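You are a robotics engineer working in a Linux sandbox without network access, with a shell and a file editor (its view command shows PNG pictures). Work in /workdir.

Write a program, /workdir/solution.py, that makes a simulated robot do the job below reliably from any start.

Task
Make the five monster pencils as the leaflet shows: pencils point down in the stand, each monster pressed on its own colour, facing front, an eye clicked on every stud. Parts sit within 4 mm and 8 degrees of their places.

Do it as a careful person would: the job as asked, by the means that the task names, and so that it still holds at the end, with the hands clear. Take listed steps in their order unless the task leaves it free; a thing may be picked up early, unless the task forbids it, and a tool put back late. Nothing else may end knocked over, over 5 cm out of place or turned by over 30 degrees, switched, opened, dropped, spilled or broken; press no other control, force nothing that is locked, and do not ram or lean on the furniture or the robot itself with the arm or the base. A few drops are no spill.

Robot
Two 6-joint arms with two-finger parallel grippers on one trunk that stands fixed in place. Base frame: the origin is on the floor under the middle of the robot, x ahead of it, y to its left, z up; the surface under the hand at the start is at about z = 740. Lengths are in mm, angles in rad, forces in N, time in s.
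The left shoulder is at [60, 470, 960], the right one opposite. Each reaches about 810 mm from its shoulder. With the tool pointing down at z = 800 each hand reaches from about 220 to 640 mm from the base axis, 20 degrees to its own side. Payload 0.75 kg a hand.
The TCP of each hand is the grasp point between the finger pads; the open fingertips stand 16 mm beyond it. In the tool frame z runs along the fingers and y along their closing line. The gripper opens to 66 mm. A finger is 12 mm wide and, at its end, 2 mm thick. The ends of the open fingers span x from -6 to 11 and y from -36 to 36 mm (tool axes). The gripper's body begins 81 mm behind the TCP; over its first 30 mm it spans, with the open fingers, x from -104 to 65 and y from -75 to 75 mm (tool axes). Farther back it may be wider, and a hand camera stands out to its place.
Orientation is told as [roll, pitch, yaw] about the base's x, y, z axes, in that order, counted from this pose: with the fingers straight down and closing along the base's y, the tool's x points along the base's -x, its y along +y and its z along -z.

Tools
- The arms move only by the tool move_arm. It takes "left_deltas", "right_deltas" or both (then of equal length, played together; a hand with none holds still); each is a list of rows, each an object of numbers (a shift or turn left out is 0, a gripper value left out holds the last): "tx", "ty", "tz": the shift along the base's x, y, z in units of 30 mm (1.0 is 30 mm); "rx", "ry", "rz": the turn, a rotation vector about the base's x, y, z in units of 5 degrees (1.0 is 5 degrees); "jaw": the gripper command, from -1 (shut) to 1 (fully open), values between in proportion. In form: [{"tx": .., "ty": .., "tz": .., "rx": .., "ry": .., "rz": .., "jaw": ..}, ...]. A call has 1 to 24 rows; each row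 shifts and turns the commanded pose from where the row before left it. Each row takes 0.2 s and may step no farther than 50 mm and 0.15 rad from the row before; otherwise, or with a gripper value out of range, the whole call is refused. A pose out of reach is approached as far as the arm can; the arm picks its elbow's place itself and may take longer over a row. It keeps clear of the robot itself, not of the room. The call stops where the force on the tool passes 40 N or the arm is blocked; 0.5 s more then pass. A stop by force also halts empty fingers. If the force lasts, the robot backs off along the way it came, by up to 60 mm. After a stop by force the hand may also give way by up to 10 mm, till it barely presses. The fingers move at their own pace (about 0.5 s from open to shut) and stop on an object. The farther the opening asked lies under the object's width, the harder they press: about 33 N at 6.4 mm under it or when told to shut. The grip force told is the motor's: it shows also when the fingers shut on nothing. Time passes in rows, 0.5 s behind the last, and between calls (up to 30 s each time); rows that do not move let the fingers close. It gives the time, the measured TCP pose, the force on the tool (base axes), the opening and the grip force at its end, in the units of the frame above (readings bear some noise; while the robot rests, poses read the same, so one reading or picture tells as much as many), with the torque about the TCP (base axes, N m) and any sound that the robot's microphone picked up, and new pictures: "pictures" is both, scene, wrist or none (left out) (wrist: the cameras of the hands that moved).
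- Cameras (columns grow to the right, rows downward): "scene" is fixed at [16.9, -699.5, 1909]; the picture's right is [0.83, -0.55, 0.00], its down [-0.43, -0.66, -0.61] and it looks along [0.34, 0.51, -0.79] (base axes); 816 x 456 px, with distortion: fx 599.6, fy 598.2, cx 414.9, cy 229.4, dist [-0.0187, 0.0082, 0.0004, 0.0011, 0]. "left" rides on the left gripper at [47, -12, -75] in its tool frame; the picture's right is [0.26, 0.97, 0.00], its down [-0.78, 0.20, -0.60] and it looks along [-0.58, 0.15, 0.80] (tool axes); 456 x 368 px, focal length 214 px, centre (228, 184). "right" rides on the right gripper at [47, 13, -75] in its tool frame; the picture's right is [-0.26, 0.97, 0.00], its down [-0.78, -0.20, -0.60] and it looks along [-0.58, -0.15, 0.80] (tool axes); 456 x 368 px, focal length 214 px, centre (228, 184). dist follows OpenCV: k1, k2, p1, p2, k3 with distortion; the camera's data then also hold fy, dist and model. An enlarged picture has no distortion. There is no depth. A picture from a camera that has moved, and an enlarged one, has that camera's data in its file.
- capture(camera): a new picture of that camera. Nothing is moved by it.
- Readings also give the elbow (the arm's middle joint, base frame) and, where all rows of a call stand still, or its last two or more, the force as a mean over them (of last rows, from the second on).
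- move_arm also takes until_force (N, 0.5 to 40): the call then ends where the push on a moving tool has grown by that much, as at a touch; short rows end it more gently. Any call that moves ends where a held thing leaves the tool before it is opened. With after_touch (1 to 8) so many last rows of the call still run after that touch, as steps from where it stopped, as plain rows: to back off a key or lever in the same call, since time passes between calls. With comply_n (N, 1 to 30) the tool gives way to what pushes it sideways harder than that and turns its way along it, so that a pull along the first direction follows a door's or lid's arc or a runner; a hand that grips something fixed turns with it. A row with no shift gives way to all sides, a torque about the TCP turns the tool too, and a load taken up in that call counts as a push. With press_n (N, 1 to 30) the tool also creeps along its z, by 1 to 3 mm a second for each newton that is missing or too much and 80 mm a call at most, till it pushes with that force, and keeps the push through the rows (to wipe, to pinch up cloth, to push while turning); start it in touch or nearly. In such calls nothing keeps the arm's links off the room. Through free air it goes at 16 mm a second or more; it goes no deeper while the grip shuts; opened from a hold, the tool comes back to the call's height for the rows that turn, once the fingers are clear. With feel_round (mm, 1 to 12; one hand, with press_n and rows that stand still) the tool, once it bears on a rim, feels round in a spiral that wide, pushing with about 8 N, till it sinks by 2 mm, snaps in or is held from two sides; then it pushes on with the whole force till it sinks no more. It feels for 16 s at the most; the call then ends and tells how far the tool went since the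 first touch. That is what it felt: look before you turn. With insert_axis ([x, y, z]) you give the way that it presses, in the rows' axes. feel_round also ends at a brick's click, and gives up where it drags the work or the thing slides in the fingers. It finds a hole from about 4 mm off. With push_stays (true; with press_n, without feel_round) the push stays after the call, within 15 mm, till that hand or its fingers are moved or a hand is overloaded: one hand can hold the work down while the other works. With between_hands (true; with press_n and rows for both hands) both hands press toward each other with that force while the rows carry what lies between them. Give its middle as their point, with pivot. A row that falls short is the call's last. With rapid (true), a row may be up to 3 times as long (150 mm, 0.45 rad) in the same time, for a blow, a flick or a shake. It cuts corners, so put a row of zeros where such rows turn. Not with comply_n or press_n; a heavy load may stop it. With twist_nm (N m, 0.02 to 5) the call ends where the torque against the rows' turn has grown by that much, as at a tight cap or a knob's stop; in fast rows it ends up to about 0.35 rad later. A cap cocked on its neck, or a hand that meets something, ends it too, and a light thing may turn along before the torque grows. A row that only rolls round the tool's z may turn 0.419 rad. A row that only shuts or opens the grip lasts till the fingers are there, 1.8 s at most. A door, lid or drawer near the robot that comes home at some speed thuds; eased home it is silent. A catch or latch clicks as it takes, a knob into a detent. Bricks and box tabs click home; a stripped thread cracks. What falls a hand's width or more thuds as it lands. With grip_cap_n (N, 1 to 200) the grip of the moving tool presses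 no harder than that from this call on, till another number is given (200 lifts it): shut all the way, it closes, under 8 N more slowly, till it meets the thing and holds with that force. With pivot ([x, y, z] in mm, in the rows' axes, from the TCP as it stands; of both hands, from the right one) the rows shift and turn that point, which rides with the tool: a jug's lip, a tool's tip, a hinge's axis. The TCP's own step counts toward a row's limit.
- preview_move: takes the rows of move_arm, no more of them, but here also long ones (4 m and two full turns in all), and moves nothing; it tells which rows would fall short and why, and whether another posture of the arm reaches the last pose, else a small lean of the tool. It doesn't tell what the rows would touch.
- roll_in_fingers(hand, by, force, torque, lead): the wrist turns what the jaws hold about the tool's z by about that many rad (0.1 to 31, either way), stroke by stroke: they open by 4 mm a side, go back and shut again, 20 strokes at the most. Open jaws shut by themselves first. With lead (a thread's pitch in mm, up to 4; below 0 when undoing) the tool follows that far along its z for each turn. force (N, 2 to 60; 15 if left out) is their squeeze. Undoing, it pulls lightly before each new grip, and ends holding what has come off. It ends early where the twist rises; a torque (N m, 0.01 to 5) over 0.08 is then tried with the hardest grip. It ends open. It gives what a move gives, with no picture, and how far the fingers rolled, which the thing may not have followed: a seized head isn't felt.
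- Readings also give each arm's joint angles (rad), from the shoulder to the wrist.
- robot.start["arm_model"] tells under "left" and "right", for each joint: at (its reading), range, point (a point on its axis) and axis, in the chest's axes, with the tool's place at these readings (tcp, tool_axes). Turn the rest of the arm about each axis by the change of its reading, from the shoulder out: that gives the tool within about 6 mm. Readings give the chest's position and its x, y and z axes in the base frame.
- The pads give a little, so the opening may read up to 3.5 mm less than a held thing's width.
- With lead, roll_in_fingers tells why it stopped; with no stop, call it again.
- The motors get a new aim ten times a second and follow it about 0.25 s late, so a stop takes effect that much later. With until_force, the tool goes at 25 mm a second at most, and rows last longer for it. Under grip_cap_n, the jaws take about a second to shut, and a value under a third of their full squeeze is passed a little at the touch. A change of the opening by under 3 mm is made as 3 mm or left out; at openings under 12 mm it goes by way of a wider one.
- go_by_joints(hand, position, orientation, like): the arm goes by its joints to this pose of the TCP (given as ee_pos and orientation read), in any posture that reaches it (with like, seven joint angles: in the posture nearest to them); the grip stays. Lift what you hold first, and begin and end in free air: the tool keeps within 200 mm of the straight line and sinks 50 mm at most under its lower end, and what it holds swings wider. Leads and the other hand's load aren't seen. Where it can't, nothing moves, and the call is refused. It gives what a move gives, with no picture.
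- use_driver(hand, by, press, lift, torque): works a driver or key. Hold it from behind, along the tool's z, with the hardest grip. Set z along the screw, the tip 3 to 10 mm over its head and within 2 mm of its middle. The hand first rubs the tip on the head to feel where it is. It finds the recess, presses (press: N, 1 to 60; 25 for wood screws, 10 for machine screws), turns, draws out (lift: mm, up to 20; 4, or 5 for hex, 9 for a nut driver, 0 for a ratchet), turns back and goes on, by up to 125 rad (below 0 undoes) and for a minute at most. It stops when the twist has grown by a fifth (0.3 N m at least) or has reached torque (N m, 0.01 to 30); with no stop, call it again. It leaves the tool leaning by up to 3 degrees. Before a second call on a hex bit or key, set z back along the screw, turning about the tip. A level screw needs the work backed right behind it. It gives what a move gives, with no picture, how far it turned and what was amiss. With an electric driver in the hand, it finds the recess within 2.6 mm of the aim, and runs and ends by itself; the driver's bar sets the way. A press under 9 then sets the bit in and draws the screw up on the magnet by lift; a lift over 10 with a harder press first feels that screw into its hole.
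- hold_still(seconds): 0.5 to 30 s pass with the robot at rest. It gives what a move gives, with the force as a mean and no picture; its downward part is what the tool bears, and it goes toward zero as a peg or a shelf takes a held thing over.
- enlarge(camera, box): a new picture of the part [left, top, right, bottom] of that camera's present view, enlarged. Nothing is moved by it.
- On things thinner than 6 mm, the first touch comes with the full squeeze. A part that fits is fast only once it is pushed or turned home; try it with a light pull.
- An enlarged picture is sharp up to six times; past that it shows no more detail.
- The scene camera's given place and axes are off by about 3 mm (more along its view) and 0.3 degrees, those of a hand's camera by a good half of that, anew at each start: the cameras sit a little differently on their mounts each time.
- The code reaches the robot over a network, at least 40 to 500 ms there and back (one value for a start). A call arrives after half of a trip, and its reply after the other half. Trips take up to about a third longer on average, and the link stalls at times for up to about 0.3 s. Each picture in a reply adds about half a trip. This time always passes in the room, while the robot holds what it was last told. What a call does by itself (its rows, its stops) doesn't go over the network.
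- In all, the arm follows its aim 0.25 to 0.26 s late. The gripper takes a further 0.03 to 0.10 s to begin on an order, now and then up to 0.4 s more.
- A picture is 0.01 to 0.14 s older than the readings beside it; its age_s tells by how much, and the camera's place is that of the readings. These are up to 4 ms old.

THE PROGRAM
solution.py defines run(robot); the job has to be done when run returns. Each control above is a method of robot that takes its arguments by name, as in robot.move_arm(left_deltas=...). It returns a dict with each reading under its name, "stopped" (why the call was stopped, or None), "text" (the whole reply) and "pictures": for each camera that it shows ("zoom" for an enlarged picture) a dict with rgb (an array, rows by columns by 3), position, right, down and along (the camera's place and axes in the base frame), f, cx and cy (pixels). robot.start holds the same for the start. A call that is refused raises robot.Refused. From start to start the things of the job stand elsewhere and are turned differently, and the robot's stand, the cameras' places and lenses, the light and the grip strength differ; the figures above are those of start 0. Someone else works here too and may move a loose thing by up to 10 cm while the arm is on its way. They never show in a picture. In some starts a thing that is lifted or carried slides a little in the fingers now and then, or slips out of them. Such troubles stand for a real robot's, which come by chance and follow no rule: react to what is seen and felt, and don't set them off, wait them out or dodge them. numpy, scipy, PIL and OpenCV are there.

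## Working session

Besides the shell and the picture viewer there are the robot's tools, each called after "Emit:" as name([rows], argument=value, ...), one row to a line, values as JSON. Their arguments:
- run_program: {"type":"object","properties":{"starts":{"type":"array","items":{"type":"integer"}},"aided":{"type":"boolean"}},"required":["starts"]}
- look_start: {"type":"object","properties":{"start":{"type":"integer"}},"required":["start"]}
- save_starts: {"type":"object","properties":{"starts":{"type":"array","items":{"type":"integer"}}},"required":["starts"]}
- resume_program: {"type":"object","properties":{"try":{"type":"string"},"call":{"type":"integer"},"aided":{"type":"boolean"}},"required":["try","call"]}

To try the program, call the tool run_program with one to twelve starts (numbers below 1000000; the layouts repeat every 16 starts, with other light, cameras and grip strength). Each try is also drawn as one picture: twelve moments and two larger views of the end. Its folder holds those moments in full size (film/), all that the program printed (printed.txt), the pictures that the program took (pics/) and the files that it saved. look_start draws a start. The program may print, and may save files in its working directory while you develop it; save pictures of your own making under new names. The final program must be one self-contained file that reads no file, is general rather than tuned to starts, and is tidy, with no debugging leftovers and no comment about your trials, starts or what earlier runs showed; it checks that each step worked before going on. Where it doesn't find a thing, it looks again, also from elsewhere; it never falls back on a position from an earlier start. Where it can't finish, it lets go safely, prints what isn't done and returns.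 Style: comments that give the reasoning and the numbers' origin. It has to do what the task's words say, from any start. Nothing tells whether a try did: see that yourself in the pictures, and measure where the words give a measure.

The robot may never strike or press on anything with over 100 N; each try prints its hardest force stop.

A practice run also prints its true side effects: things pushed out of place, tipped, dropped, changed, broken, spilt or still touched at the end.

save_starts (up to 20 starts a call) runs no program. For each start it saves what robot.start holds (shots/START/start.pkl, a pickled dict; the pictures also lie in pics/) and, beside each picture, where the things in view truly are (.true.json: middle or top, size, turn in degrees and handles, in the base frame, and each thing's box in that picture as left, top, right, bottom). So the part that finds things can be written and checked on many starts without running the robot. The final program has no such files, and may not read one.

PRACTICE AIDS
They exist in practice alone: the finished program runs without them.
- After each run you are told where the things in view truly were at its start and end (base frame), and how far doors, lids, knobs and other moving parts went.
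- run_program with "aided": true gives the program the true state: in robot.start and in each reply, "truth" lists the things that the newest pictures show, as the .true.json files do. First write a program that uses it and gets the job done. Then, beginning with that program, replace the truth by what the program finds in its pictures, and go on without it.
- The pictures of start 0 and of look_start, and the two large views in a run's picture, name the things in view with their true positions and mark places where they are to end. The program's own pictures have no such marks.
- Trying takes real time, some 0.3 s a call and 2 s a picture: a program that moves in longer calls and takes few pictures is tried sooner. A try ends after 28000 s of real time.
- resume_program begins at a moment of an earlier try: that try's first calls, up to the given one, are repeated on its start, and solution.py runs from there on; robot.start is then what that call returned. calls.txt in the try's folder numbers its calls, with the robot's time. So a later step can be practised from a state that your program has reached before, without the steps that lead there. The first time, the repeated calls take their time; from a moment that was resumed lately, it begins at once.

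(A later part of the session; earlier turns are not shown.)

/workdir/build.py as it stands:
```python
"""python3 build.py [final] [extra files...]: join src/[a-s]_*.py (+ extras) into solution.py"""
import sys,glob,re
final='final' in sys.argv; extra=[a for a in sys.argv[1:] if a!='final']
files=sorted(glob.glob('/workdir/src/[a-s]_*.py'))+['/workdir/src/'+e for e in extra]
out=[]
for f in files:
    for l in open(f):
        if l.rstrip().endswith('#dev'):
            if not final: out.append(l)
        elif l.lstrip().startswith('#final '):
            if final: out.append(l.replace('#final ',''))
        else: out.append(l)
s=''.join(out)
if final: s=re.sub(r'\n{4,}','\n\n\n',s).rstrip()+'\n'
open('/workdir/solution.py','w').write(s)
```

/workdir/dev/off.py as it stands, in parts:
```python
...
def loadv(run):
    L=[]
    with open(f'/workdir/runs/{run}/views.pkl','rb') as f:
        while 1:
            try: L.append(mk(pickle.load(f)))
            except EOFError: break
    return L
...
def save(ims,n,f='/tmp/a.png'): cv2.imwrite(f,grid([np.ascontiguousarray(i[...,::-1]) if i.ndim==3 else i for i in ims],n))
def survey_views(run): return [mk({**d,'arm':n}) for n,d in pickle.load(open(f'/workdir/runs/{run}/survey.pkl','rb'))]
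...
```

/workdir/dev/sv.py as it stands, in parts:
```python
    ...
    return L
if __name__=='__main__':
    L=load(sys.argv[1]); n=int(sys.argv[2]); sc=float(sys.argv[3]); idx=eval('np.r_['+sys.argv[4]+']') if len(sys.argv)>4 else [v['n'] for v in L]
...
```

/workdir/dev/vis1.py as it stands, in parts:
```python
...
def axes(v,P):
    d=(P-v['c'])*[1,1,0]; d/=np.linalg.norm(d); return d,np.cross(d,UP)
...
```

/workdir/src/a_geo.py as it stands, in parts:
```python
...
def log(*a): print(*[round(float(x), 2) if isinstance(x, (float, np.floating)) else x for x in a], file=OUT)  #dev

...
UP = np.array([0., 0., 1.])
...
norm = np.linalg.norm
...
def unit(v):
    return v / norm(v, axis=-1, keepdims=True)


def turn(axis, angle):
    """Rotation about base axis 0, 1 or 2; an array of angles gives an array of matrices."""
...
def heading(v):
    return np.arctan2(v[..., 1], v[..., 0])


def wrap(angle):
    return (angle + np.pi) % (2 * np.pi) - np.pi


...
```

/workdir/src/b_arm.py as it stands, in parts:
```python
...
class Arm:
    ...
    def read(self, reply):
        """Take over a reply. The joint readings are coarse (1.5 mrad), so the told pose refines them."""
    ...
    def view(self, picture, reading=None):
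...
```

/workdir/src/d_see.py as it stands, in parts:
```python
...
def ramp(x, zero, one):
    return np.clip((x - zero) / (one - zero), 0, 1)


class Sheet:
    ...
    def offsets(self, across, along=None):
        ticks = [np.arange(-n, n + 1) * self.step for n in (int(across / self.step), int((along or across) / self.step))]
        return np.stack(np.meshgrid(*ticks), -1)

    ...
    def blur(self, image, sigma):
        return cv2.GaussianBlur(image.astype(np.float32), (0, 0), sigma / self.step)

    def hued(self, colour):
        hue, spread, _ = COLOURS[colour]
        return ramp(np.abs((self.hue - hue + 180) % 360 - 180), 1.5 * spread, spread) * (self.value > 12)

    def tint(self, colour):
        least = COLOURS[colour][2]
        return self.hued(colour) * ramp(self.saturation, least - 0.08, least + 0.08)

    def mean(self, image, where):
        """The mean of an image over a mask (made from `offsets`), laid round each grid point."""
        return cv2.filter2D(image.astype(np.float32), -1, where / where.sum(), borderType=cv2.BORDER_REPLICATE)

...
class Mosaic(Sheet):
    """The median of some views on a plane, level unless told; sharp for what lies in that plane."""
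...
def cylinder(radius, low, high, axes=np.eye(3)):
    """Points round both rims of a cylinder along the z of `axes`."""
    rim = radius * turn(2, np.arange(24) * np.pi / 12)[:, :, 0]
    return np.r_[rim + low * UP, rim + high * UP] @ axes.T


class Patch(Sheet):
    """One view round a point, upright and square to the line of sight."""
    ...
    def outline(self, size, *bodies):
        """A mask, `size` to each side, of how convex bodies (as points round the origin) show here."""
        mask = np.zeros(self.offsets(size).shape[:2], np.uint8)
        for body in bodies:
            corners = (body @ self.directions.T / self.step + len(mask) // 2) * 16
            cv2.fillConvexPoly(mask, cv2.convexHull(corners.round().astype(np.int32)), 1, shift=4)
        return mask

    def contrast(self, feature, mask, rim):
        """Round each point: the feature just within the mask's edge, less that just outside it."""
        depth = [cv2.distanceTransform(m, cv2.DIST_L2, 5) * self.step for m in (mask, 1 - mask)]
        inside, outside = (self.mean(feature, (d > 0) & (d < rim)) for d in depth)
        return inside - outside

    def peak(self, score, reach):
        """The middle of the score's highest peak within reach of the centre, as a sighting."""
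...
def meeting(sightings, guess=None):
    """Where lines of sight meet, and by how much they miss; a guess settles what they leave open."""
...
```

```bash
cd /workdir && cat > src/f_close.py <<'E'
# ---------------------------------------------------------------- finding things in close-ups

# A monster's own axes: x from its face to its back, z up, the origin 27 over its socket's mouth.
# An eye's are alike, with the origin in the middle of the ball.
SOCKET, FLANGE, STUD_APART = -27., 22., 11.5
EYE_RADIUS = 9.7
TWO_EYED = 'purple', 'orange', 'red'
DARK_MOUTHED = 'green', 'orange'


def studs_of(colour):
    """Middles of the flanges' tops, in the monster's axes."""
    return np.array([[0, y, FLANGE] for y in ((STUD_APART, -STUD_APART) if colour in TWO_EYED else (0,))])


def pale(patch):
    """White plastic or yarn: hardly coloured, and not much darker than the brightest round it."""
    bright = np.percentile(patch.grey, 97)
    return ramp(patch.blur(patch.saturation, 0.2), 0.42, 0.22) * ramp(patch.grey, 0.2 * bright, 0.4 * bright)


def sight_ball(view, guess, reach):
    """An eye's ball: white and ribbed, where the mat and the wall are smooth."""
    patch = Patch(view, guess, reach + 14)
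    shade = np.log(patch.grey + 20)
    ribs = patch.blur(np.abs(patch.blur(shade, 0.15) - patch.blur(shade, 0.45)), 0.35)
    ribs = np.sqrt(np.minimum(ribs / np.percentile(ribs, 90), 1)) * pale(patch)
    disc = (norm(patch.offsets(13), axis=2) < EYE_RADIUS + 0.3).astype(np.uint8)
    return patch.peak(patch.contrast(ribs, disc, 2.2) + 0.5 * (patch.mean(ribs, disc) - patch.ring(ribs, 11, 14)), reach)


def sight_pupil(view, guess, reach):
    """A pupil: a black bead, 6 across, with no black round it."""
    patch = Patch(view, guess, reach + 6)
    bright = np.percentile(patch.grey, 90)
    disc = (norm(patch.offsets(5), axis=2) < 3).astype(np.uint8)
    return patch.peak(patch.contrast(ramp(patch.grey, 0.42 * bright, 0.25 * bright) * patch.open, disc, 1.5), reach)


def sight_studs(view, colour, guess, axes, reach, studs=None):
    """The middle between a monster's studs, by their white against its yarn, for a known turn."""
    patch = Patch(view, guess, reach + 24)
    bodies = [cylinder(radius, low, high, axes) + axes @ stud
              for stud in (studs_of(colour) * [1, 1, 0] if studs is None else studs)
              for radius, low, high in ((6, -2.3, 0), (2.2, 0, 5))]
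    yarn = patch.tint(colour)
    return patch.peak(patch.contrast(pale(patch) * (1 - yarn) - yarn, patch.outline(23, *bodies), 2) / 2, reach)


def sight_socket(view, colour, guess, reach):
    """The dark mouth, 9 across, in a monster's underside."""
    patch = Patch(view, guess, reach + 8)
    squash = abs(patch.sight[2])
    ring = patch.ring(patch.value, 4.6, 6.5, squash)
    dark = 1 - (patch.ring(patch.value, 0, 3.8, squash) + 3) / (ring + 3)
    return patch.peak(dark * patch.ring(patch.hued(colour), 5, 8, squash), reach)


def sight_top(view, colour, guess, reach):
    """The middle of a standing pencil's blunt end."""
    patch = Patch(view, guess, reach + 12)
    return patch.peak(patch.contrast(patch.tint(colour), patch.outline(10, cylinder(3.8, -40, 0)), 2), reach)


def face_turn(view, colour, place, axes, turns):
    """Of these turns about its own z, the one that puts a monster's mouth where it shows; its plainness."""
    patch = Patch(view, place, 34)
    yarn = np.median(patch.value[(patch.tint(colour) > 0.5) | (norm(patch.at, axis=2) < 3)])
    if colour in DARK_MOUTHED:
        thread = ramp(patch.value, 0.55 * yarn, 0.3 * yarn) * ramp(patch.saturation, 0.75, 0.5)
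    else:
        thread = ramp(patch.saturation, 0.42, 0.22) * ramp(patch.value, 0.6 * yarn, 0.9 * yarn)
    thread, body = patch.blur(thread, 0.5), patch.blur(patch.hued(colour), 1)
    depth, bulge = (16.5, 0.004) if colour in TWO_EYED else (18.5, 0.02)
    y, z = np.meshgrid(np.arange(-13.5, 14), np.arange(-6.5, 7))
    mouth = (np.abs(y) < 8.5) & (np.abs(z) < 3)
    found = [(0., 0.)]
    for angle, height in itertools.product(turns, np.arange(-15, -5.)):
        turned = axes @ turn(2, angle)
        if turned[:, 0] @ patch.sight > 0.55:
            sight = place + np.stack([bulge * y * y - depth, y, z + height], -1) @ turned.T - view.place
            on_patch = view.place + sight * ((place - view.place) @ patch.sight / (sight @ patch.sight))[..., None]
            at = ((on_patch - place) @ patch.directions.T / patch.step + len(thread) // 2).astype(np.float32)
            seen, around = (cv2.remap(image, at, None, cv2.INTER_LINEAR) for image in (thread, body))
            found.append(((seen[mouth].mean() - 2 * seen[~mouth].mean()) * around[~mouth].mean(), angle))
    scores, angles = np.array(found).T
    weight = np.maximum(scores - 0.8 * scores.max(), 0) * (np.abs(angles - angles[scores.argmax()]) < 0.3) + 1e-12
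    return weight @ angles / weight.sum(), scores.max()


E
python3 build.py t_close.py; cat > /tmp/t.py <<'E'
exec(open('/workdir/dev/off.py').read())
def old(n):
    V=loadv(f'021_start{n}'); S=survey_views(f'021_start{n}')
    for v in V+S: v.open=np.ones(v.rgb.shape[:2],np.uint8)
    m=Mosaic([S[k] for k in (12,13,14,15)],np.array([440.,-100,749]),(120,200),8); px=m.rgb[m.seen&(m.value<250)&(m.value>70)]; b=px[:,2]/px[:,0]; g=np.median((px/px.mean(1,keepdims=True))[b>np.median(b)],0)
    for v in V: v.rgb=np.minimum(v.rgb/g,255).astype(np.uint8)
    return V
def mark(v,c,half,n,*pts):
    im=patch(v,c,half,n).copy(); z=unit(c-v.place); x=unit(np.cross(z,UP)); y=np.cross(z,x)
    for p,r in pts:
        d=p-v.place; d=d*((c-v.place)@z)/(d@z)+v.place-c; cv2.circle(im,(int(16*((d@x+half)/2/half*(n-1))),int(16*((d@y+half)/2/half*(n-1)))),int(16*r*n/2/half),(0,255,0),1,cv2.LINE_AA,4)
    return im
if __name__=='__main__':
  ims=[]
  for n in (1,4,6,8,13,14):
    V=[v for v in old(n) if v.tag.startswith('eye')]; by={}
    for v in V: by.setdefault(v.tag,[]).append(v)
    for tag,vs in by.items():
        c=np.array([float(x) for x in tag.split()[1:]]); B=[sight_ball(v,c,12) for v in vs]; P=[sight_pupil(v,b.point,13) for v,b in zip(vs,B)]
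        for v,b,p in zip(vs,B,P): ims.append(mark(v,c,18,126,(b.point,9.7),(p.point,3)))
        if len(vs)>1:
            (b,e1),(p,e2)=meeting(B),meeting(P); print(n,b-c,'%.1f %.1f'%(e1,e2),'pupil %.1f %.1f yaw %.1f'%(norm((p-b)[:2]),(p-b)[2],np.degrees(wrap(heading(p-b)+np.pi/2-np.radians(float(tag.split()[0][3:]))))),np.array([s.score for s in B+P])*100)
  save(ims,12)
E
sed -n '2,12p' /tmp/t.py >> dev/off.py; python3 -W ignore /tmp/t.py | cat
```

```text
1 [-3.7 -1.4  0.5] 0.3 0.1 pupil 9.3 4.9 yaw -0.1 [57.6 57.  87.2 71.3]
1 [-3.9 -1.9  1.1] 0.6 0.4 pupil 9.5 5.1 yaw -1.7 [53.2 54.  49.8 75.1]
1 [-4.3 -3.2  0.6] 0.1 0.6 pupil 9.7 5.5 yaw -0.5 [53.1 58.9 71.2 59.7]
1 [-4.6 -1.7  0.4] 0.2 0.0 pupil 9.6 5.4 yaw 0.2 [66.2 51.3 85.1 70.9]
1 [-4.5 -0.7  1.7] 0.3 0.5 pupil 8.8 4.8 yaw 0.3 [74.8 54.5 86.9 77.8]
4 [5.  1.7 3.4] 0.2 0.1 pupil 9.6 4.9 yaw -0.1 [66.  56.8 51.9 76.6]
4 [4.1 3.6 2.4] 0.1 0.1 pupil 9.1 4.8 yaw 1.0 [71.8 64.5 79.8 82. ]
6 [-1.5  0.6  1.6] 0.2 0.1 pupil 9.3 5.6 yaw 3.9 [75.9 76.9 69.7 61.2]
6 [-1.1  1.6  1.8] 0.0 0.1 pupil 9.1 4.8 yaw 1.1 [82.6 69.5 85.3 72.8]
6 [-2.2  1.7  3.3] 0.1 0.0 pupil 8.5 3.9 yaw 1.6 [80.8 71.6 82.9 79.6]
8 [ 1.  -8.   5.1] 2.8 6.6 pupil 6.1 4.2 yaw -37.7 [51.  50.9 52.   0.3]
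8 [2.5 0.  0.4] 0.0 0.2 pupil 9.3 5.8 yaw 3.3 [49.7 48.8 52.1 49.9]
8 [2.3 1.3 0.1] 0.3 0.3 pupil 9.1 5.1 yaw 1.2 [68.8 56.1 87.3 69.5]
8 [ 1.8 -0.3 -0.4] 0.5 0.2 pupil 8.8 5.2 yaw 2.3 [61.5 54.7 42.3 68. ]
8 [1.1 1.2 1.9] 0.1 0.0 pupil 8.4 4.3 yaw 3.0 [69.9 56.6 84.5 74.5]
8 [2.5 0.3 0.2] 0.3 0.2 pupil 9.1 5.3 yaw 0.6 [55.7 52.7 82.7 68.2]
8 [2.7 0.7 0.3] 0.3 0.1 pupil 8.9 5.0 yaw 2.1 [43.6 60.9 63.4 72.2]
13 [ 1.2 -5.8  3.9] 0.8 0.1 pupil 9.8 5.5 yaw -1.1 [58.9 51.9 72.5 63.1]
13 [ 2.1 -5.2  3.2] 0.8 0.1 pupil 10.8 6.0 yaw -2.6 [71.3 49.8 84.7 76.5]
13 [ 1.8 -4.6  4.5] 0.6 0.2 pupil 9.1 5.5 yaw 1.2 [69.4 50.5 41.  75.3]
13 [-2.3 -5.9  5.9] 0.8 0.1 pupil 10.2 3.6 yaw 8.6 [61.7 49.9 45.3 68.6]
14 [-1.1 -4.6  1.3] 0.8 0.4 pupil 9.2 5.4 yaw 1.0 [66.4 62.  57.9 71.9]
14 [-0.9 -5.1  0. ] 0.3 0.1 pupil 9.5 6.0 yaw 3.8 [66.4 62.6 76.8 63.6]
14 [-2.3 -4.3  1.2] 0.2 0.2 pupil 9.1 4.9 yaw -0.6 [71.2 61.2 90.3 77.3]
14 [-1.2 -2.3  1.3] 0.1 0.1 pupil 9.3 5.0 yaw 1.6 [74.4 63.3 87.2 82. ]
```

View /tmp/a.png

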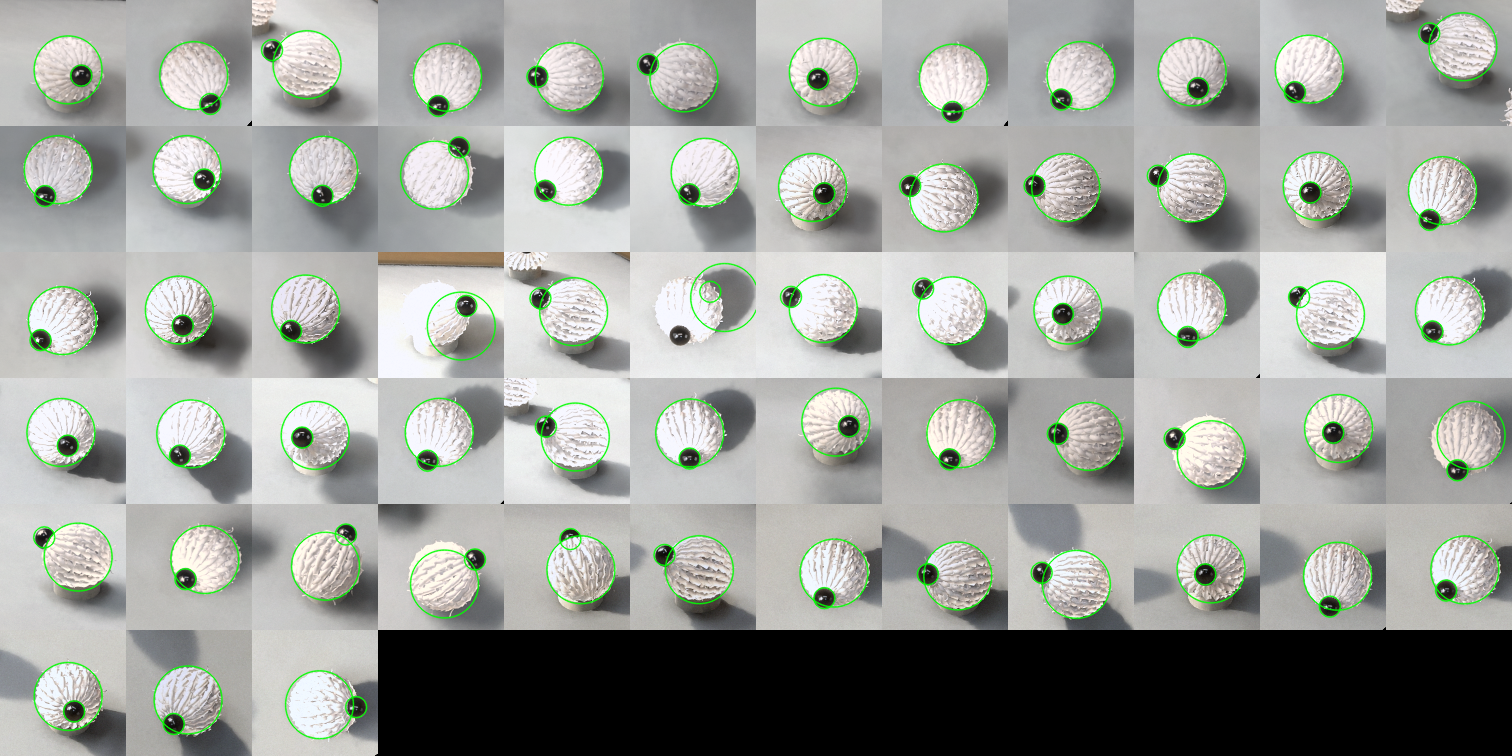

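```bash
cd /workdir; ls; ls src dev runs; wc -l src/*; cat build.py; cat src/a_geo.py
```

```text
build.py
dev
pics
runs
shots
solution.py
src
start0
dev:
ba.py
base0.py
comp.py
fake.py
fit.py
hand.py
kin0.py
lib1.py
lib2.py
meas.py
off.py
sfm.py
show.py
sv.py
t1.py
t2.py
t3.py
t4.py
t5.py
t6.py
t7.py
t8.py
t9.py
u.py
vis1.py

runs:
002_start4
003_start4
004_start0
005_start0
005_start6
006_start0
007_start0
008_start0
009_start0
010_start0
011_start0
012_start0
013_start1
014_start0
015_start0
016_start0
017_start0
018_start0
019_start0
020_start0
020_start4
020_start6
020_start8
021_start1
021_start13
021_start14
021_start4
021_start6
021_start8
022_start20
022_start23
022_start27
022_start30
022_start31
022_start34
022_start44
022_start8

src:
a_geo.py
b_arm.py
c_cal.py
d_see.py
e_find.py
f_close.py
t_cal.py
t_close.py
   95 src/a_geo.py
  363 src/b_arm.py
  108 src/c_cal.py
  144 src/d_see.py
   93 src/e_find.py
   90 src/f_close.py
   17 src/t_cal.py
   16 src/t_close.py
  926 total
"""python3 build.py [final] [extra files...]: join src/[a-s]_*.py (+ extras) into solution.py"""
import sys,glob,re
final='final' in sys.argv; extra=[a for a in sys.argv[1:] if a!='final']
files=sorted(glob.glob('/workdir/src/[a-s]_*.py'))+['/workdir/src/'+e for e in extra]
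out=[]
for f in files:
    for l in open(f):
        if l.rstrip().endswith('#dev'):
            if not final: out.append(l)
        elif l.lstrip().startswith('#final '):
            if final: out.append(l.replace('#final ',''))
        else: out.append(l)
s=''.join(out)
if final: s=re.sub(r'\n{4,}','\n\n\n',s).rstrip()+'\n'
open('/workdir/solution.py','w').write(s)
"""Make the five monster pencils: pencils into the stand, monsters onto them, eyes onto the studs.

Lengths are in mm, angles in rad unless a name or comment says degrees, all in the base frame.
"""
import itertools
from typing import NamedTuple

import cv2
import numpy as np
from scipy.sparse import coo_matrix
from scipy.sparse.csgraph import connected_components
from scipy.spatial.transform import Rotation
import pickle, time, os  #dev
np.set_printoptions(suppress=True, precision=1, linewidth=200)  #dev
OUT = open(os.environ.get('LOGF', 'o.txt'), 'w', buffering=1)  #dev
def log(*a): print(*[round(float(x), 2) if isinstance(x, (float, np.floating)) else x for x in a], file=OUT)  #dev

# ---------------------------------------------------------------- geometry

UP = np.array([0., 0., 1.])
DOWNWARD = np.diag([-1., 1., -1.])      # the tool's axes where its orientation reads [0, 0, 0]
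norm = np.linalg.norm


class Trouble(Exception):
    """A step could not be done as planned; the message says what was seen."""


def unit(v):
    return v / norm(v, axis=-1, keepdims=True)


def turn(axis, angle):
    """Rotation about base axis 0, 1 or 2; an array of angles gives an array of matrices."""
    i, j = (axis + 1) % 3, (axis + 2) % 3
    R = np.zeros(np.shape(angle) + (3, 3))
    R[..., axis, axis] = 1
    R[..., i, i] = R[..., j, j] = np.cos(angle)
    R[..., j, i] = np.sin(angle)
    R[..., i, j] = -np.sin(angle)
    return R


def rotation(vector):
    return Rotation.from_rotvec(vector).as_matrix()


def turn_between(R0, R1):
    """Rotation vector, in base axes, that takes R0 to R1."""
    return Rotation.from_matrix(R1 @ np.swapaxes(R0, -1, -2)).as_rotvec()


def tool(azimuth, tilt, roll=0):
    """Tool axes, from degrees: the fingers lean `tilt` from straight down toward `azimuth`.

    With roll 0 they close level and the hand's camera is on the underside.
    """
    a, t, r = (np.radians(x) for x in (azimuth, tilt, roll))
    return turn(2, a) @ turn(1, -t) @ DOWNWARD @ turn(2, r)


def heading(v):
    return np.arctan2(v[..., 1], v[..., 0])


def wrap(angle):
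    return (angle + np.pi) % (2 * np.pi) - np.pi


def combinations(*values):
    """Every combination of the given values, as one flat array for each argument."""
    return [g.ravel() for g in np.meshgrid(*values, indexing='ij')]


def solid(centre, half=(0, 0, 0), radius=0., axes=np.eye(3)):
    """A box of the given half sizes, grown by `radius`: so also a ball or a rod."""
    return np.r_[centre, half, radius, axes.ravel()]


def rod(a, b, radius):
    z = unit(b - a)
    x = unit(np.cross(z, [0.36, 0.48, 0.8]))
    return solid((a + b) / 2, (0, 0, norm(b - a) / 2), radius, np.stack([x, np.cross(z, x), z], 1))


def distance(points, solids):
    """How far each point is from the nearest of the solids; below zero inside one."""
    best = np.full(points.shape[:-1], np.inf)
    for s in solids:
        beyond = np.abs((points - s[:3]) @ s[7:].reshape(3, 3)) - s[3:6]
        d = np.sqrt((np.maximum(beyond, 0) ** 2).sum(-1)) + np.minimum(beyond.max(-1), 0) - s[6]
        best = np.minimum(best, d)
    return best
```

```bash
cd /workdir; cat src/b_arm.py
```

```text
# ---------------------------------------------------------------- the arms

# Link lengths and joint ranges are those of robot.start["arm_model"], less its idle third joint.
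# The wrist's pitch is kept above 0.25: at zero two axes line up and rows stall.
UPPER_ARM = np.array([59.55, 0., 300.])
FOREARM, HAND = 300., 199.7
LOWEST = np.array([-3.0, -1.75, 0.3, -2.98, 0.25, -2.98])
HIGHEST = np.array([3.0, 1.17, 2.95, 2.98, 2.1, 2.98])
# Measured on the joints: how far an aim has to reverse before the joint follows (friction),
# how far a joint hangs under its aim, and how far it gives for each N mm of load.
PLAY = np.array([5, 34, 12, 7, 7, 7]) * 1e-3
SAG = np.array([0, 16, 5, 0, 2, 0]) * 1e-3
GIVE = np.array([4, 5, 1.5, 17, 3.5, 40]) * 1e-6
OPEN = 66.
PARKED = np.array([0.25, -0.5, 2.1, 0., 1.3, 0.2])      # drawn back, high over its own side


def hand_balls(side, gap):
    """Balls (x, y, z, radius in tool axes) that fill the hand at an opening.

    A finger is a wedge, 17 wide and 2.5 thick at its end and 58 by 20 at its root. Behind the
    fingers come their rail, the motor, the camera on one side and its counterweight on the other.
    """
    balls = []
    for z, across, finger in itertools.product((16, 12, 7, 0, -9, -21, -36, -54), (-1, 0, 1), (-1, 1)):
        back = 17 - z
        radius = 1.25 + 0.128 * back
        balls.append((2.5 - 0.035 * back + across * (8.5 + 0.3 * back - radius),
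                      finger * (gap / 2 + 1.25 + 0.238 * back), z, radius))
    balls += [(x, y, -84, 13) for x in (-6, 18) for y in np.linspace(-63, 63, 8)]
    balls += [(-3, 0, z, 40) for z in (-125, -160, -200)]
    balls += [(53, 15 * side, -81, 17), (38, 12 * side, -95, 16), (-82, 0, -105, 30), (-50, 0, -120, 22)]
    return np.array(balls, float)


class Arm:
    """One arm: its kinematics, what it must keep clear of, and its moves.

    `q` are the true joint angles (the readings plus the calibrated offsets). The tool
    move_arm takes shifts of a commanded pose; `aim` is that pose, kept as joint readings.
    """

    def __init__(self, rig, name):
        self.rig, self.name = rig, name
        self.side = 1 if name == 'right' else -1
        self.shoulder = np.array([60., -470. * self.side, 960.])
        self.offset = np.zeros(6)
        self.slack = np.zeros(6)        # which end of its play each joint lies at
        self.load = np.zeros((0, 4))    # balls round the held thing, in tool axes
        self.balance = np.ones(3)       # the camera's white balance
        self.reading = None
        start = rig.robot.start
        self.read(start)
        self.aim = self.reading.copy()
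        p, R = self.pose()
        camera = (start.get('pictures') or {}).get(name) or rig.robot.capture(camera=name)['pictures'][name]  #dev
        #final camera = start['pictures'][name]
        axes = Rotation.from_matrix(np.stack([camera[k] for k in ('right', 'down', 'along')], 1)).as_matrix()
        self.mount = self.told_mount = R.T @ (camera['position'] - p), R.T @ axes
        self.lens = camera['f'], np.array([camera['cx'], camera['cy']]), np.array(camera['rgb'].shape[1::-1])

    # -- kinematics

    def chain(self, q):
        """Elbow, wrist, TCP and tool axes for one set of joint angles or an array of them."""
        waist = turn(2, self.side * q[..., 0])
        elbow = self.shoulder + waist @ turn(1, q[..., 1]) @ UPPER_ARM
        forearm = waist @ turn(1, q[..., 1] + q[..., 2])
        wrist = elbow + FOREARM * forearm[..., 2]
        R = forearm @ turn(2, self.side * q[..., 3]) @ turn(1, q[..., 4]) @ turn(2, self.side * q[..., 5])
        return elbow, wrist, wrist + HAND * R[..., 2], R

    def joints(self, p, R):
        """Joint angles for tool poses, elbow up and wrist pitched forward; NaN out of reach."""
        w = p - HAND * R[..., 2] - self.shoulder
        upper, crank = norm(UPPER_ARM), np.arctan2(UPPER_ARM[0], UPPER_ARM[2])
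        bend = np.arccos(np.clip(((w * w).sum(-1) - upper ** 2 - FOREARM ** 2) / (2 * upper * FOREARM), -1, 1))
        lean = (np.arctan2(norm(w[..., :2], axis=-1), w[..., 2])
                - np.arctan2(FOREARM * np.sin(bend), upper + FOREARM * np.cos(bend)))
        M = np.swapaxes(turn(2, heading(w)) @ turn(1, lean + bend), -1, -2) @ R
        q = np.stack([self.side * heading(w), lean - crank, bend + crank,
                      self.side * np.arctan2(M[..., 1, 2], M[..., 0, 2]), np.arccos(np.clip(M[..., 2, 2], -1, 1)),
                      self.side * np.arctan2(M[..., 2, 1], -M[..., 2, 0])], -1)
        return np.where(((q > LOWEST) & (q < HIGHEST)).all(-1, keepdims=True), q, np.nan)

    def jacobian(self, q, point=np.zeros(3)):
        """Shift of a point of the tool (three rows) and its turn (three more) for each joint."""
        _, _, p, R = self.chain(np.r_[[q], q + 1e-5 * np.eye(6)])
        p = p + R @ point
        return np.c_[p[1:] - p[0], turn_between(R[0], R[1:])].T / 1e-5

    @property
    def q(self):
        return self.reading + self.offset

    def pose(self):
        return self.chain(self.q)[2:]

    def where(self, point):
        p, R = self.pose()
        return p + R @ point

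    def local(self, point):
        p, R = self.pose()
        return R.T @ (point - p)

    def read(self, reply):
        """Take over a reply. The joint readings are coarse (1.5 mrad), so the told pose refines them."""
        q = np.delete(reply[self.name + '_joint angles'], 2)
        _, _, p, R = self.chain(q)
        told = Rotation.from_euler('xyz', reply[self.name + '_orientation']).as_matrix() @ DOWNWARD
        weight = 1 / np.repeat([0.12, 1e-3, 6e-4], [3, 3, 6])
        miss = np.r_[reply[self.name + '_ee_pos'] - p, turn_between(R, told), np.zeros(6)]
        q = q + np.linalg.lstsq(np.r_[self.jacobian(q), np.eye(6)] * weight[:, None], miss * weight, rcond=None)[0]
        if self.reading is not None:    # a joint that creeps toward its aim uses up its slack
            self.slack = np.clip(self.slack - (q - self.reading), -PLAY / 2, PLAY / 2)
        self.reading = q
        self.gap = reply[self.name + '_finger_gap']
        self.force = np.array(reply.get(self.name + '_mean force', reply[self.name + '_force']))

    # -- keeping clear

    def solids(self, q=None):
        """This arm as an obstacle for the other one."""
        elbow, wrist, p, R = self.chain(self.q if q is None else q)
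        half = self.gap / 2
        return ([rod(self.shoulder, elbow, 55), rod(elbow, wrist, 48), rod(wrist, p - 125 * R[:, 2], 42),
                 solid(p + R @ [6, 0, -84], (24, 75, 12), 0, R),
                 solid(p + R @ [0, 0, -50], (24, half + 22, 22), 3, R),
                 solid(p + R @ [2, 0, -18], (15, half + 12, 12), 2, R),
                 solid(p + R @ [2, 0, 5], (9, half + 5, 11), 1, R)]
                + [solid(p + R @ b[:3], radius=b[3]) for b in np.r_[hand_balls(self.side, 0)[-4:], self.load]])

    def clearance(self, q, solids, gap=None, load=None):
        """Least distance of hand, forearm and load from the solids; -inf for a pose out of reach."""
        q = np.atleast_2d(q)
        clear = np.full(len(q), -np.inf)
        reached = ~np.isnan(q[:, 0])
        elbow, wrist, p, R = self.chain(q[reached])
        balls = np.r_[hand_balls(self.side, self.gap if gap is None else gap), self.load if load is None else load]
        forearm = elbow[:, None] + np.linspace(0, 0.85, 6)[:, None] * (wrist - elbow)[:, None]
        points = np.concatenate([p[:, None] + balls[:, :3] @ np.swapaxes(R, 1, 2), forearm], 1)
        clear[reached] = (distance(points, solids) - np.r_[balls[:, 3], np.full(6, 45)]).min(1)
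        return clear

    def obstacles(self, without=()):
        return self.rig.world.solids(without) + self.rig.other(self).solids()

    def between(self, q0, q1, step):
        """Joint angles from q0 (left out) to q1, so close that no part of the hand moves over `step`."""
        lever = np.array([650, 650, 480, 220, 220, 130])
        n = int(max(norm((q1 - q0) * lever) / step, np.abs(q1 - q0).sum() / 0.145)) + 1   # a row turns 0.15 at most
        return q0 + (q1 - q0) * np.arange(1, n + 1)[:, None] / n

    def route(self, goal, solids):
        """Corners of a clear way in joint space: straight, or by random poses above the two ends."""
        ends = np.array([self.q, goal])
        at_ends = self.clearance(ends, solids)
        tcp = self.chain(ends)[2]

        def clear(q0, q1):
            # 22 mm covers the arm's lag and sag; next to an end the room there has to do
            way = self.between(q0, q1, 14)
            from_ends = norm(self.chain(way)[2][:, None] - tcp, axis=2)
            wanted = np.minimum((at_ends - 2 + 0.1 * from_ends).min(1), 22)
            return (self.clearance(way, solids) > wanted).all()

        if clear(*ends):
            return [goal]
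        rng = np.random.default_rng(self.rig.calls)
        trees = [[[ends[0]]], [[ends[1]]]]
        for attempt in range(600):
            k = attempt % 2
            branch = trees[k][rng.integers(len(trees[k]))] if attempt > 30 else trees[k][0]
            _, _, p, R = self.chain(branch[-1])
            via = self.joints(p + rng.uniform([-120, -50, -10], [10, 50, 140]), rotation(rng.normal(0, 0.12, 3)) @ R)
            if np.isnan(via[0]) or attempt % 5 == 4:
                via = branch[-1] + rng.uniform(0.1, 0.7, 6) * (PARKED - branch[-1])
            if not clear(branch[-1], via):
                continue
            trees[k].append(branch + [via])
            for far in trees[1 - k][:1] + trees[1 - k][1:][-3:]:
                if clear(via, far[-1]):
                    corners = trees[k][-1] + far[::-1]
                    return (corners[::-1] if k else corners)[1:]
        raise Trouble('no clear way for the %s arm' % self.name)

    # -- moving

    def send(self, aims, hold=0, jaw=None, **options):
        """Play joint aims as rows, then `hold` still rows. Gives the last reply."""
        _, _, p, R = self.chain(np.array([self.aim, *aims]))
        rows = []
        if len(aims):
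            steps = np.c_[np.diff(p, axis=0) / 30, np.degrees(turn_between(R[:-1], R[1:])) / 5]
            rows = [dict(zip(('tx', 'ty', 'tz', 'rx', 'ry', 'rz'), step)) for step in steps.tolist()]
        rows += [{'tx': 0.} for _ in range(hold)]
        if jaw is not None:
            rows[0]['jaw'] = float(np.clip(2 * jaw / OPEN - 1, -1, 1))
        for first in range(0, len(rows), 24):
            reply = self.rig.call('move_arm', **{self.name + '_deltas': rows[first:first + 24]}, **options)
            if reply['stopped']:        # the robot then takes the measured pose as the commanded one
                self.aim, self.slack = self.reading.copy(), np.zeros(6)
                raise Trouble('the %s arm was stopped: %s' % (self.name, reply['stopped']))
        if len(aims):
            self.aim = aims[-1].copy()
        return reply

    def follow(self, way, step, anew=False, **options):
        """Go through true joint angles. Each aim leads its joint by half the play, so none lags.

        A short move keeps the sag that the arm has now; a long one (`anew`) starts from the usual.
        """
        hang = -SAG if anew else self.aim - self.reading - self.slack
        slack, last, aims = self.slack, self.q, [self.aim]
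        for q, size in zip(way, np.broadcast_to(step, len(way))):
            slack, last = np.clip(slack + 6 * (q - last), -PLAY / 2, PLAY / 2), q
            aims += list(self.between(aims[-1], q - self.offset + hang + slack, min(size, 28)))
        reply = self.send(aims[1:], **options)
        self.slack = slack
        return reply

    def travel(self, goal, without=(), **options):
        """Go to joint angles by a clear way, slowly where things are near."""
        solids = self.obstacles(without)
        corners = [self.q] + self.route(goal, solids)
        way = np.concatenate([self.between(a, b, 24) for a, b in zip(corners, corners[1:])])
        room = self.clearance(way, solids)
        log('  travel', self.name, self.chain(goal)[2], len(corners) - 2, 'room', room.min())  #dev
        return self.follow(way, np.clip(0.6 * room, 8, 28), anew=True, **options)

    def straight(self, p, R):
        """Joint angles along a straight line of the tool, about every 5 mm."""
        p0, R0 = self.pose()
        swing = turn_between(R0, R)
        share = np.linspace(0, 1, int(max(norm(p - p0) / 5, norm(swing) / 0.03)) + 2)[1:, None]
        return self.joints(p0 + share * (p - p0), rotation(share * swing) @ R0)

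    def slide(self, p, R=None, step=10, **options):
        """Move the tool straight to a pose, `step` mm a row."""
        way = self.straight(p, self.pose()[1] if R is None else R)
        if np.isnan(way).any() or np.abs(np.diff(np.r_[[self.q], way], axis=0)).max() > 0.4:
            raise Trouble('the %s arm cannot go straight there' % self.name)
        stride = max(1, int(step / 8))
        return self.follow(way[::-stride][::-1], 1.6 * step, **options)

    def settle(self, point, target, R, within=(0.4, 0.4, 1.2, 0.02, 0.02, 0.03), tries=10):
        """Bring a point of the tool to a target by the readings. Gives the miss that is left.

        A joint that has to reverse first crosses its play, which is uncertain; so each try
        uses the set of joints that promises the least miss, that uncertainty counted in.
        """
        within = np.array(within)
        for attempt in range(tries + 1):
            miss = np.r_[target - self.where(point), turn_between(self.pose()[1], R)]
            if (np.abs(miss) < within).all() or attempt == tries:
                log('   settle', self.name, attempt, miss[:3], np.degrees(miss[3:]))  #dev
                return miss[:3]
            J, wanted = self.jacobian(self.q, point) / within[:, None], miss / within
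            used = np.array(list(itertools.product((0., 1.), repeat=6))[1:])
            Js = J * used[:, None]
            moves = np.linalg.solve(np.swapaxes(Js, 1, 2) @ Js + 100 * np.eye(6), (wanted @ Js)[..., None])[..., 0]
            cross = (np.sign(moves) * PLAY / 2 - self.slack) * used
            doubt = norm(J, axis=0) * (0.12 * np.abs(cross) + 0.15 * np.abs(moves))
            best = np.argmin(((moves @ J.T - wanted) ** 2 + doubt ** 2).sum(1))
            change, before, slack = moves[best] + 0.7 * cross[best], self.reading, self.slack
            self.send(self.between(self.aim, self.aim + change, 20), hold=1)
            went = self.reading - before
            self.slack = np.where((np.abs(went) > 2e-3) & (went * change > 0), np.sign(change) * PLAY / 2,
                                  np.clip(slack + change - went, -PLAY / 2, PLAY / 2))

    def fingers(self, gap, **options):
        return self.send([], hold=4, jaw=gap, **options)

    def park(self):
        if norm(self.q - PARKED) > 0.2:
            self.travel(PARKED)

    # -- its camera

    def view(self, picture, reading=None):
        _, _, p, R = self.chain(self.q if reading is None else reading + self.offset)
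        view = View(picture, p + R @ self.mount[0], R @ self.mount[1], self.balance)
        balls = hand_balls(self.side, self.gap)[:48]
        for finger in balls[0::2], balls[1::2]:
            skin = finger[:, None, :3] + (finger[:, None, 3:] + 1) * np.r_[np.eye(3), -np.eye(3)]
            outline = np.clip(view.project(p + skin.reshape(-1, 3) @ R.T), -9999, 9999)
            cv2.fillConvexPoly(view.open, cv2.convexHull(outline.astype(np.int32)), 0)
        return view

    def picture(self):
        """The whole picture, taken at rest."""
        return self.send([], hold=1, pictures='wrist')['pictures'][self.name]

    def zoom(self, point, half):
        """An enlarged picture of all within `half` mm of a point."""
        p, R = self.pose()
        f, middle, size = self.lens
        seen = (point - p - R @ self.mount[0]) @ R @ self.mount[1]
        at = f * seen[:2] / max(seen[2], 1) + middle
        if (at < 0).any() or (at > size).any():
            raise Trouble('the %s camera does not face the thing' % self.name)
        # off the axis the picture is stretched; six times enlarged is as sharp as it gets
        scale = np.clip(2 * f * half * norm(seen) / seen[2] ** 2 / size[1], 1 / 6, 1)
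        corner = np.clip(at - size * scale / 2, 0, size * (1 - scale))
        box = np.r_[corner, corner + size * scale].round().astype(int).tolist()
        return self.rig.kept(self.view(self.rig.call('enlarge', camera=self.name, box=box)['pictures']['zoom']))  #dev
        #final return self.view(self.rig.call('enlarge', camera=self.name, box=box)['pictures']['zoom'])


class View:
    """A picture with the calibrated place and axes (right, down, along) of its camera.

    `open` marks what the hand's own fingers leave free.
    """

    def __init__(self, picture, place, axes, balance):
        self.rgb = np.minimum(picture['rgb'] * balance, 255).astype(np.uint8)
        self.place, self.axes, self.open = place, axes, np.ones(self.rgb.shape[:2], np.uint8)
        self.f, self.middle = picture['f'], np.array([picture['cx'], picture['cy']])

    def project(self, points):
        seen = (points - self.place) @ self.axes
        return self.f * seen[..., :2] / np.maximum(seen[..., 2:], 1e-3) + self.middle

    def rays(self, pixels):
        flat = (np.asarray(pixels) - self.middle) / self.f
        return unit(np.concatenate([flat, np.ones_like(flat[..., :1])], -1) @ self.axes.T)

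    def sample(self, points, image=None):
        """The picture (or one made from it) at a 2D array of points; zero outside it."""
        at = np.clip(self.project(points) - 0.5, -9, 9999).astype(np.float32)
        return cv2.remap(self.rgb if image is None else image, at[..., 0], at[..., 1], cv2.INTER_LINEAR)


class Rig:
    """The robot's two arms and the world that they work in."""

    def __init__(self, robot, world):
        self.robot, self.world, self.calls = robot, world, 0
        self.truth, self.nviews, self.tag = robot.start.get('truth'), 0, ''  #dev
        self.arms = Arm(self, 'left'), Arm(self, 'right')

    def other(self, arm):
        return self.arms[arm is self.arms[0]]

    def call(self, name, **arguments):
        reply = getattr(self.robot, name)(**arguments)
        self.calls += 1
        self.truth = reply.get('truth', self.truth)  #dev
        for line in reply['text'].split('\n'):  #dev
            if not line.startswith(('time', 'left', 'right', 'chest', 'taken', 'stops so')) and 'times; it' not in line: log('    >>', self.calls, line)  #dev
        if 'left_joint angles' in reply:
            for arm in self.arms:
                arm.read(reply)
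        return reply

    def kept(self, view):  #dev
        self.nviews += 1; view.n = self.nviews; view.truth = self.truth; view.tag = self.tag  #dev
        with open('views.pkl', 'ab') as f: pickle.dump({**view.__dict__, 'call': self.calls}, f)  #dev
        return view  #dev
```

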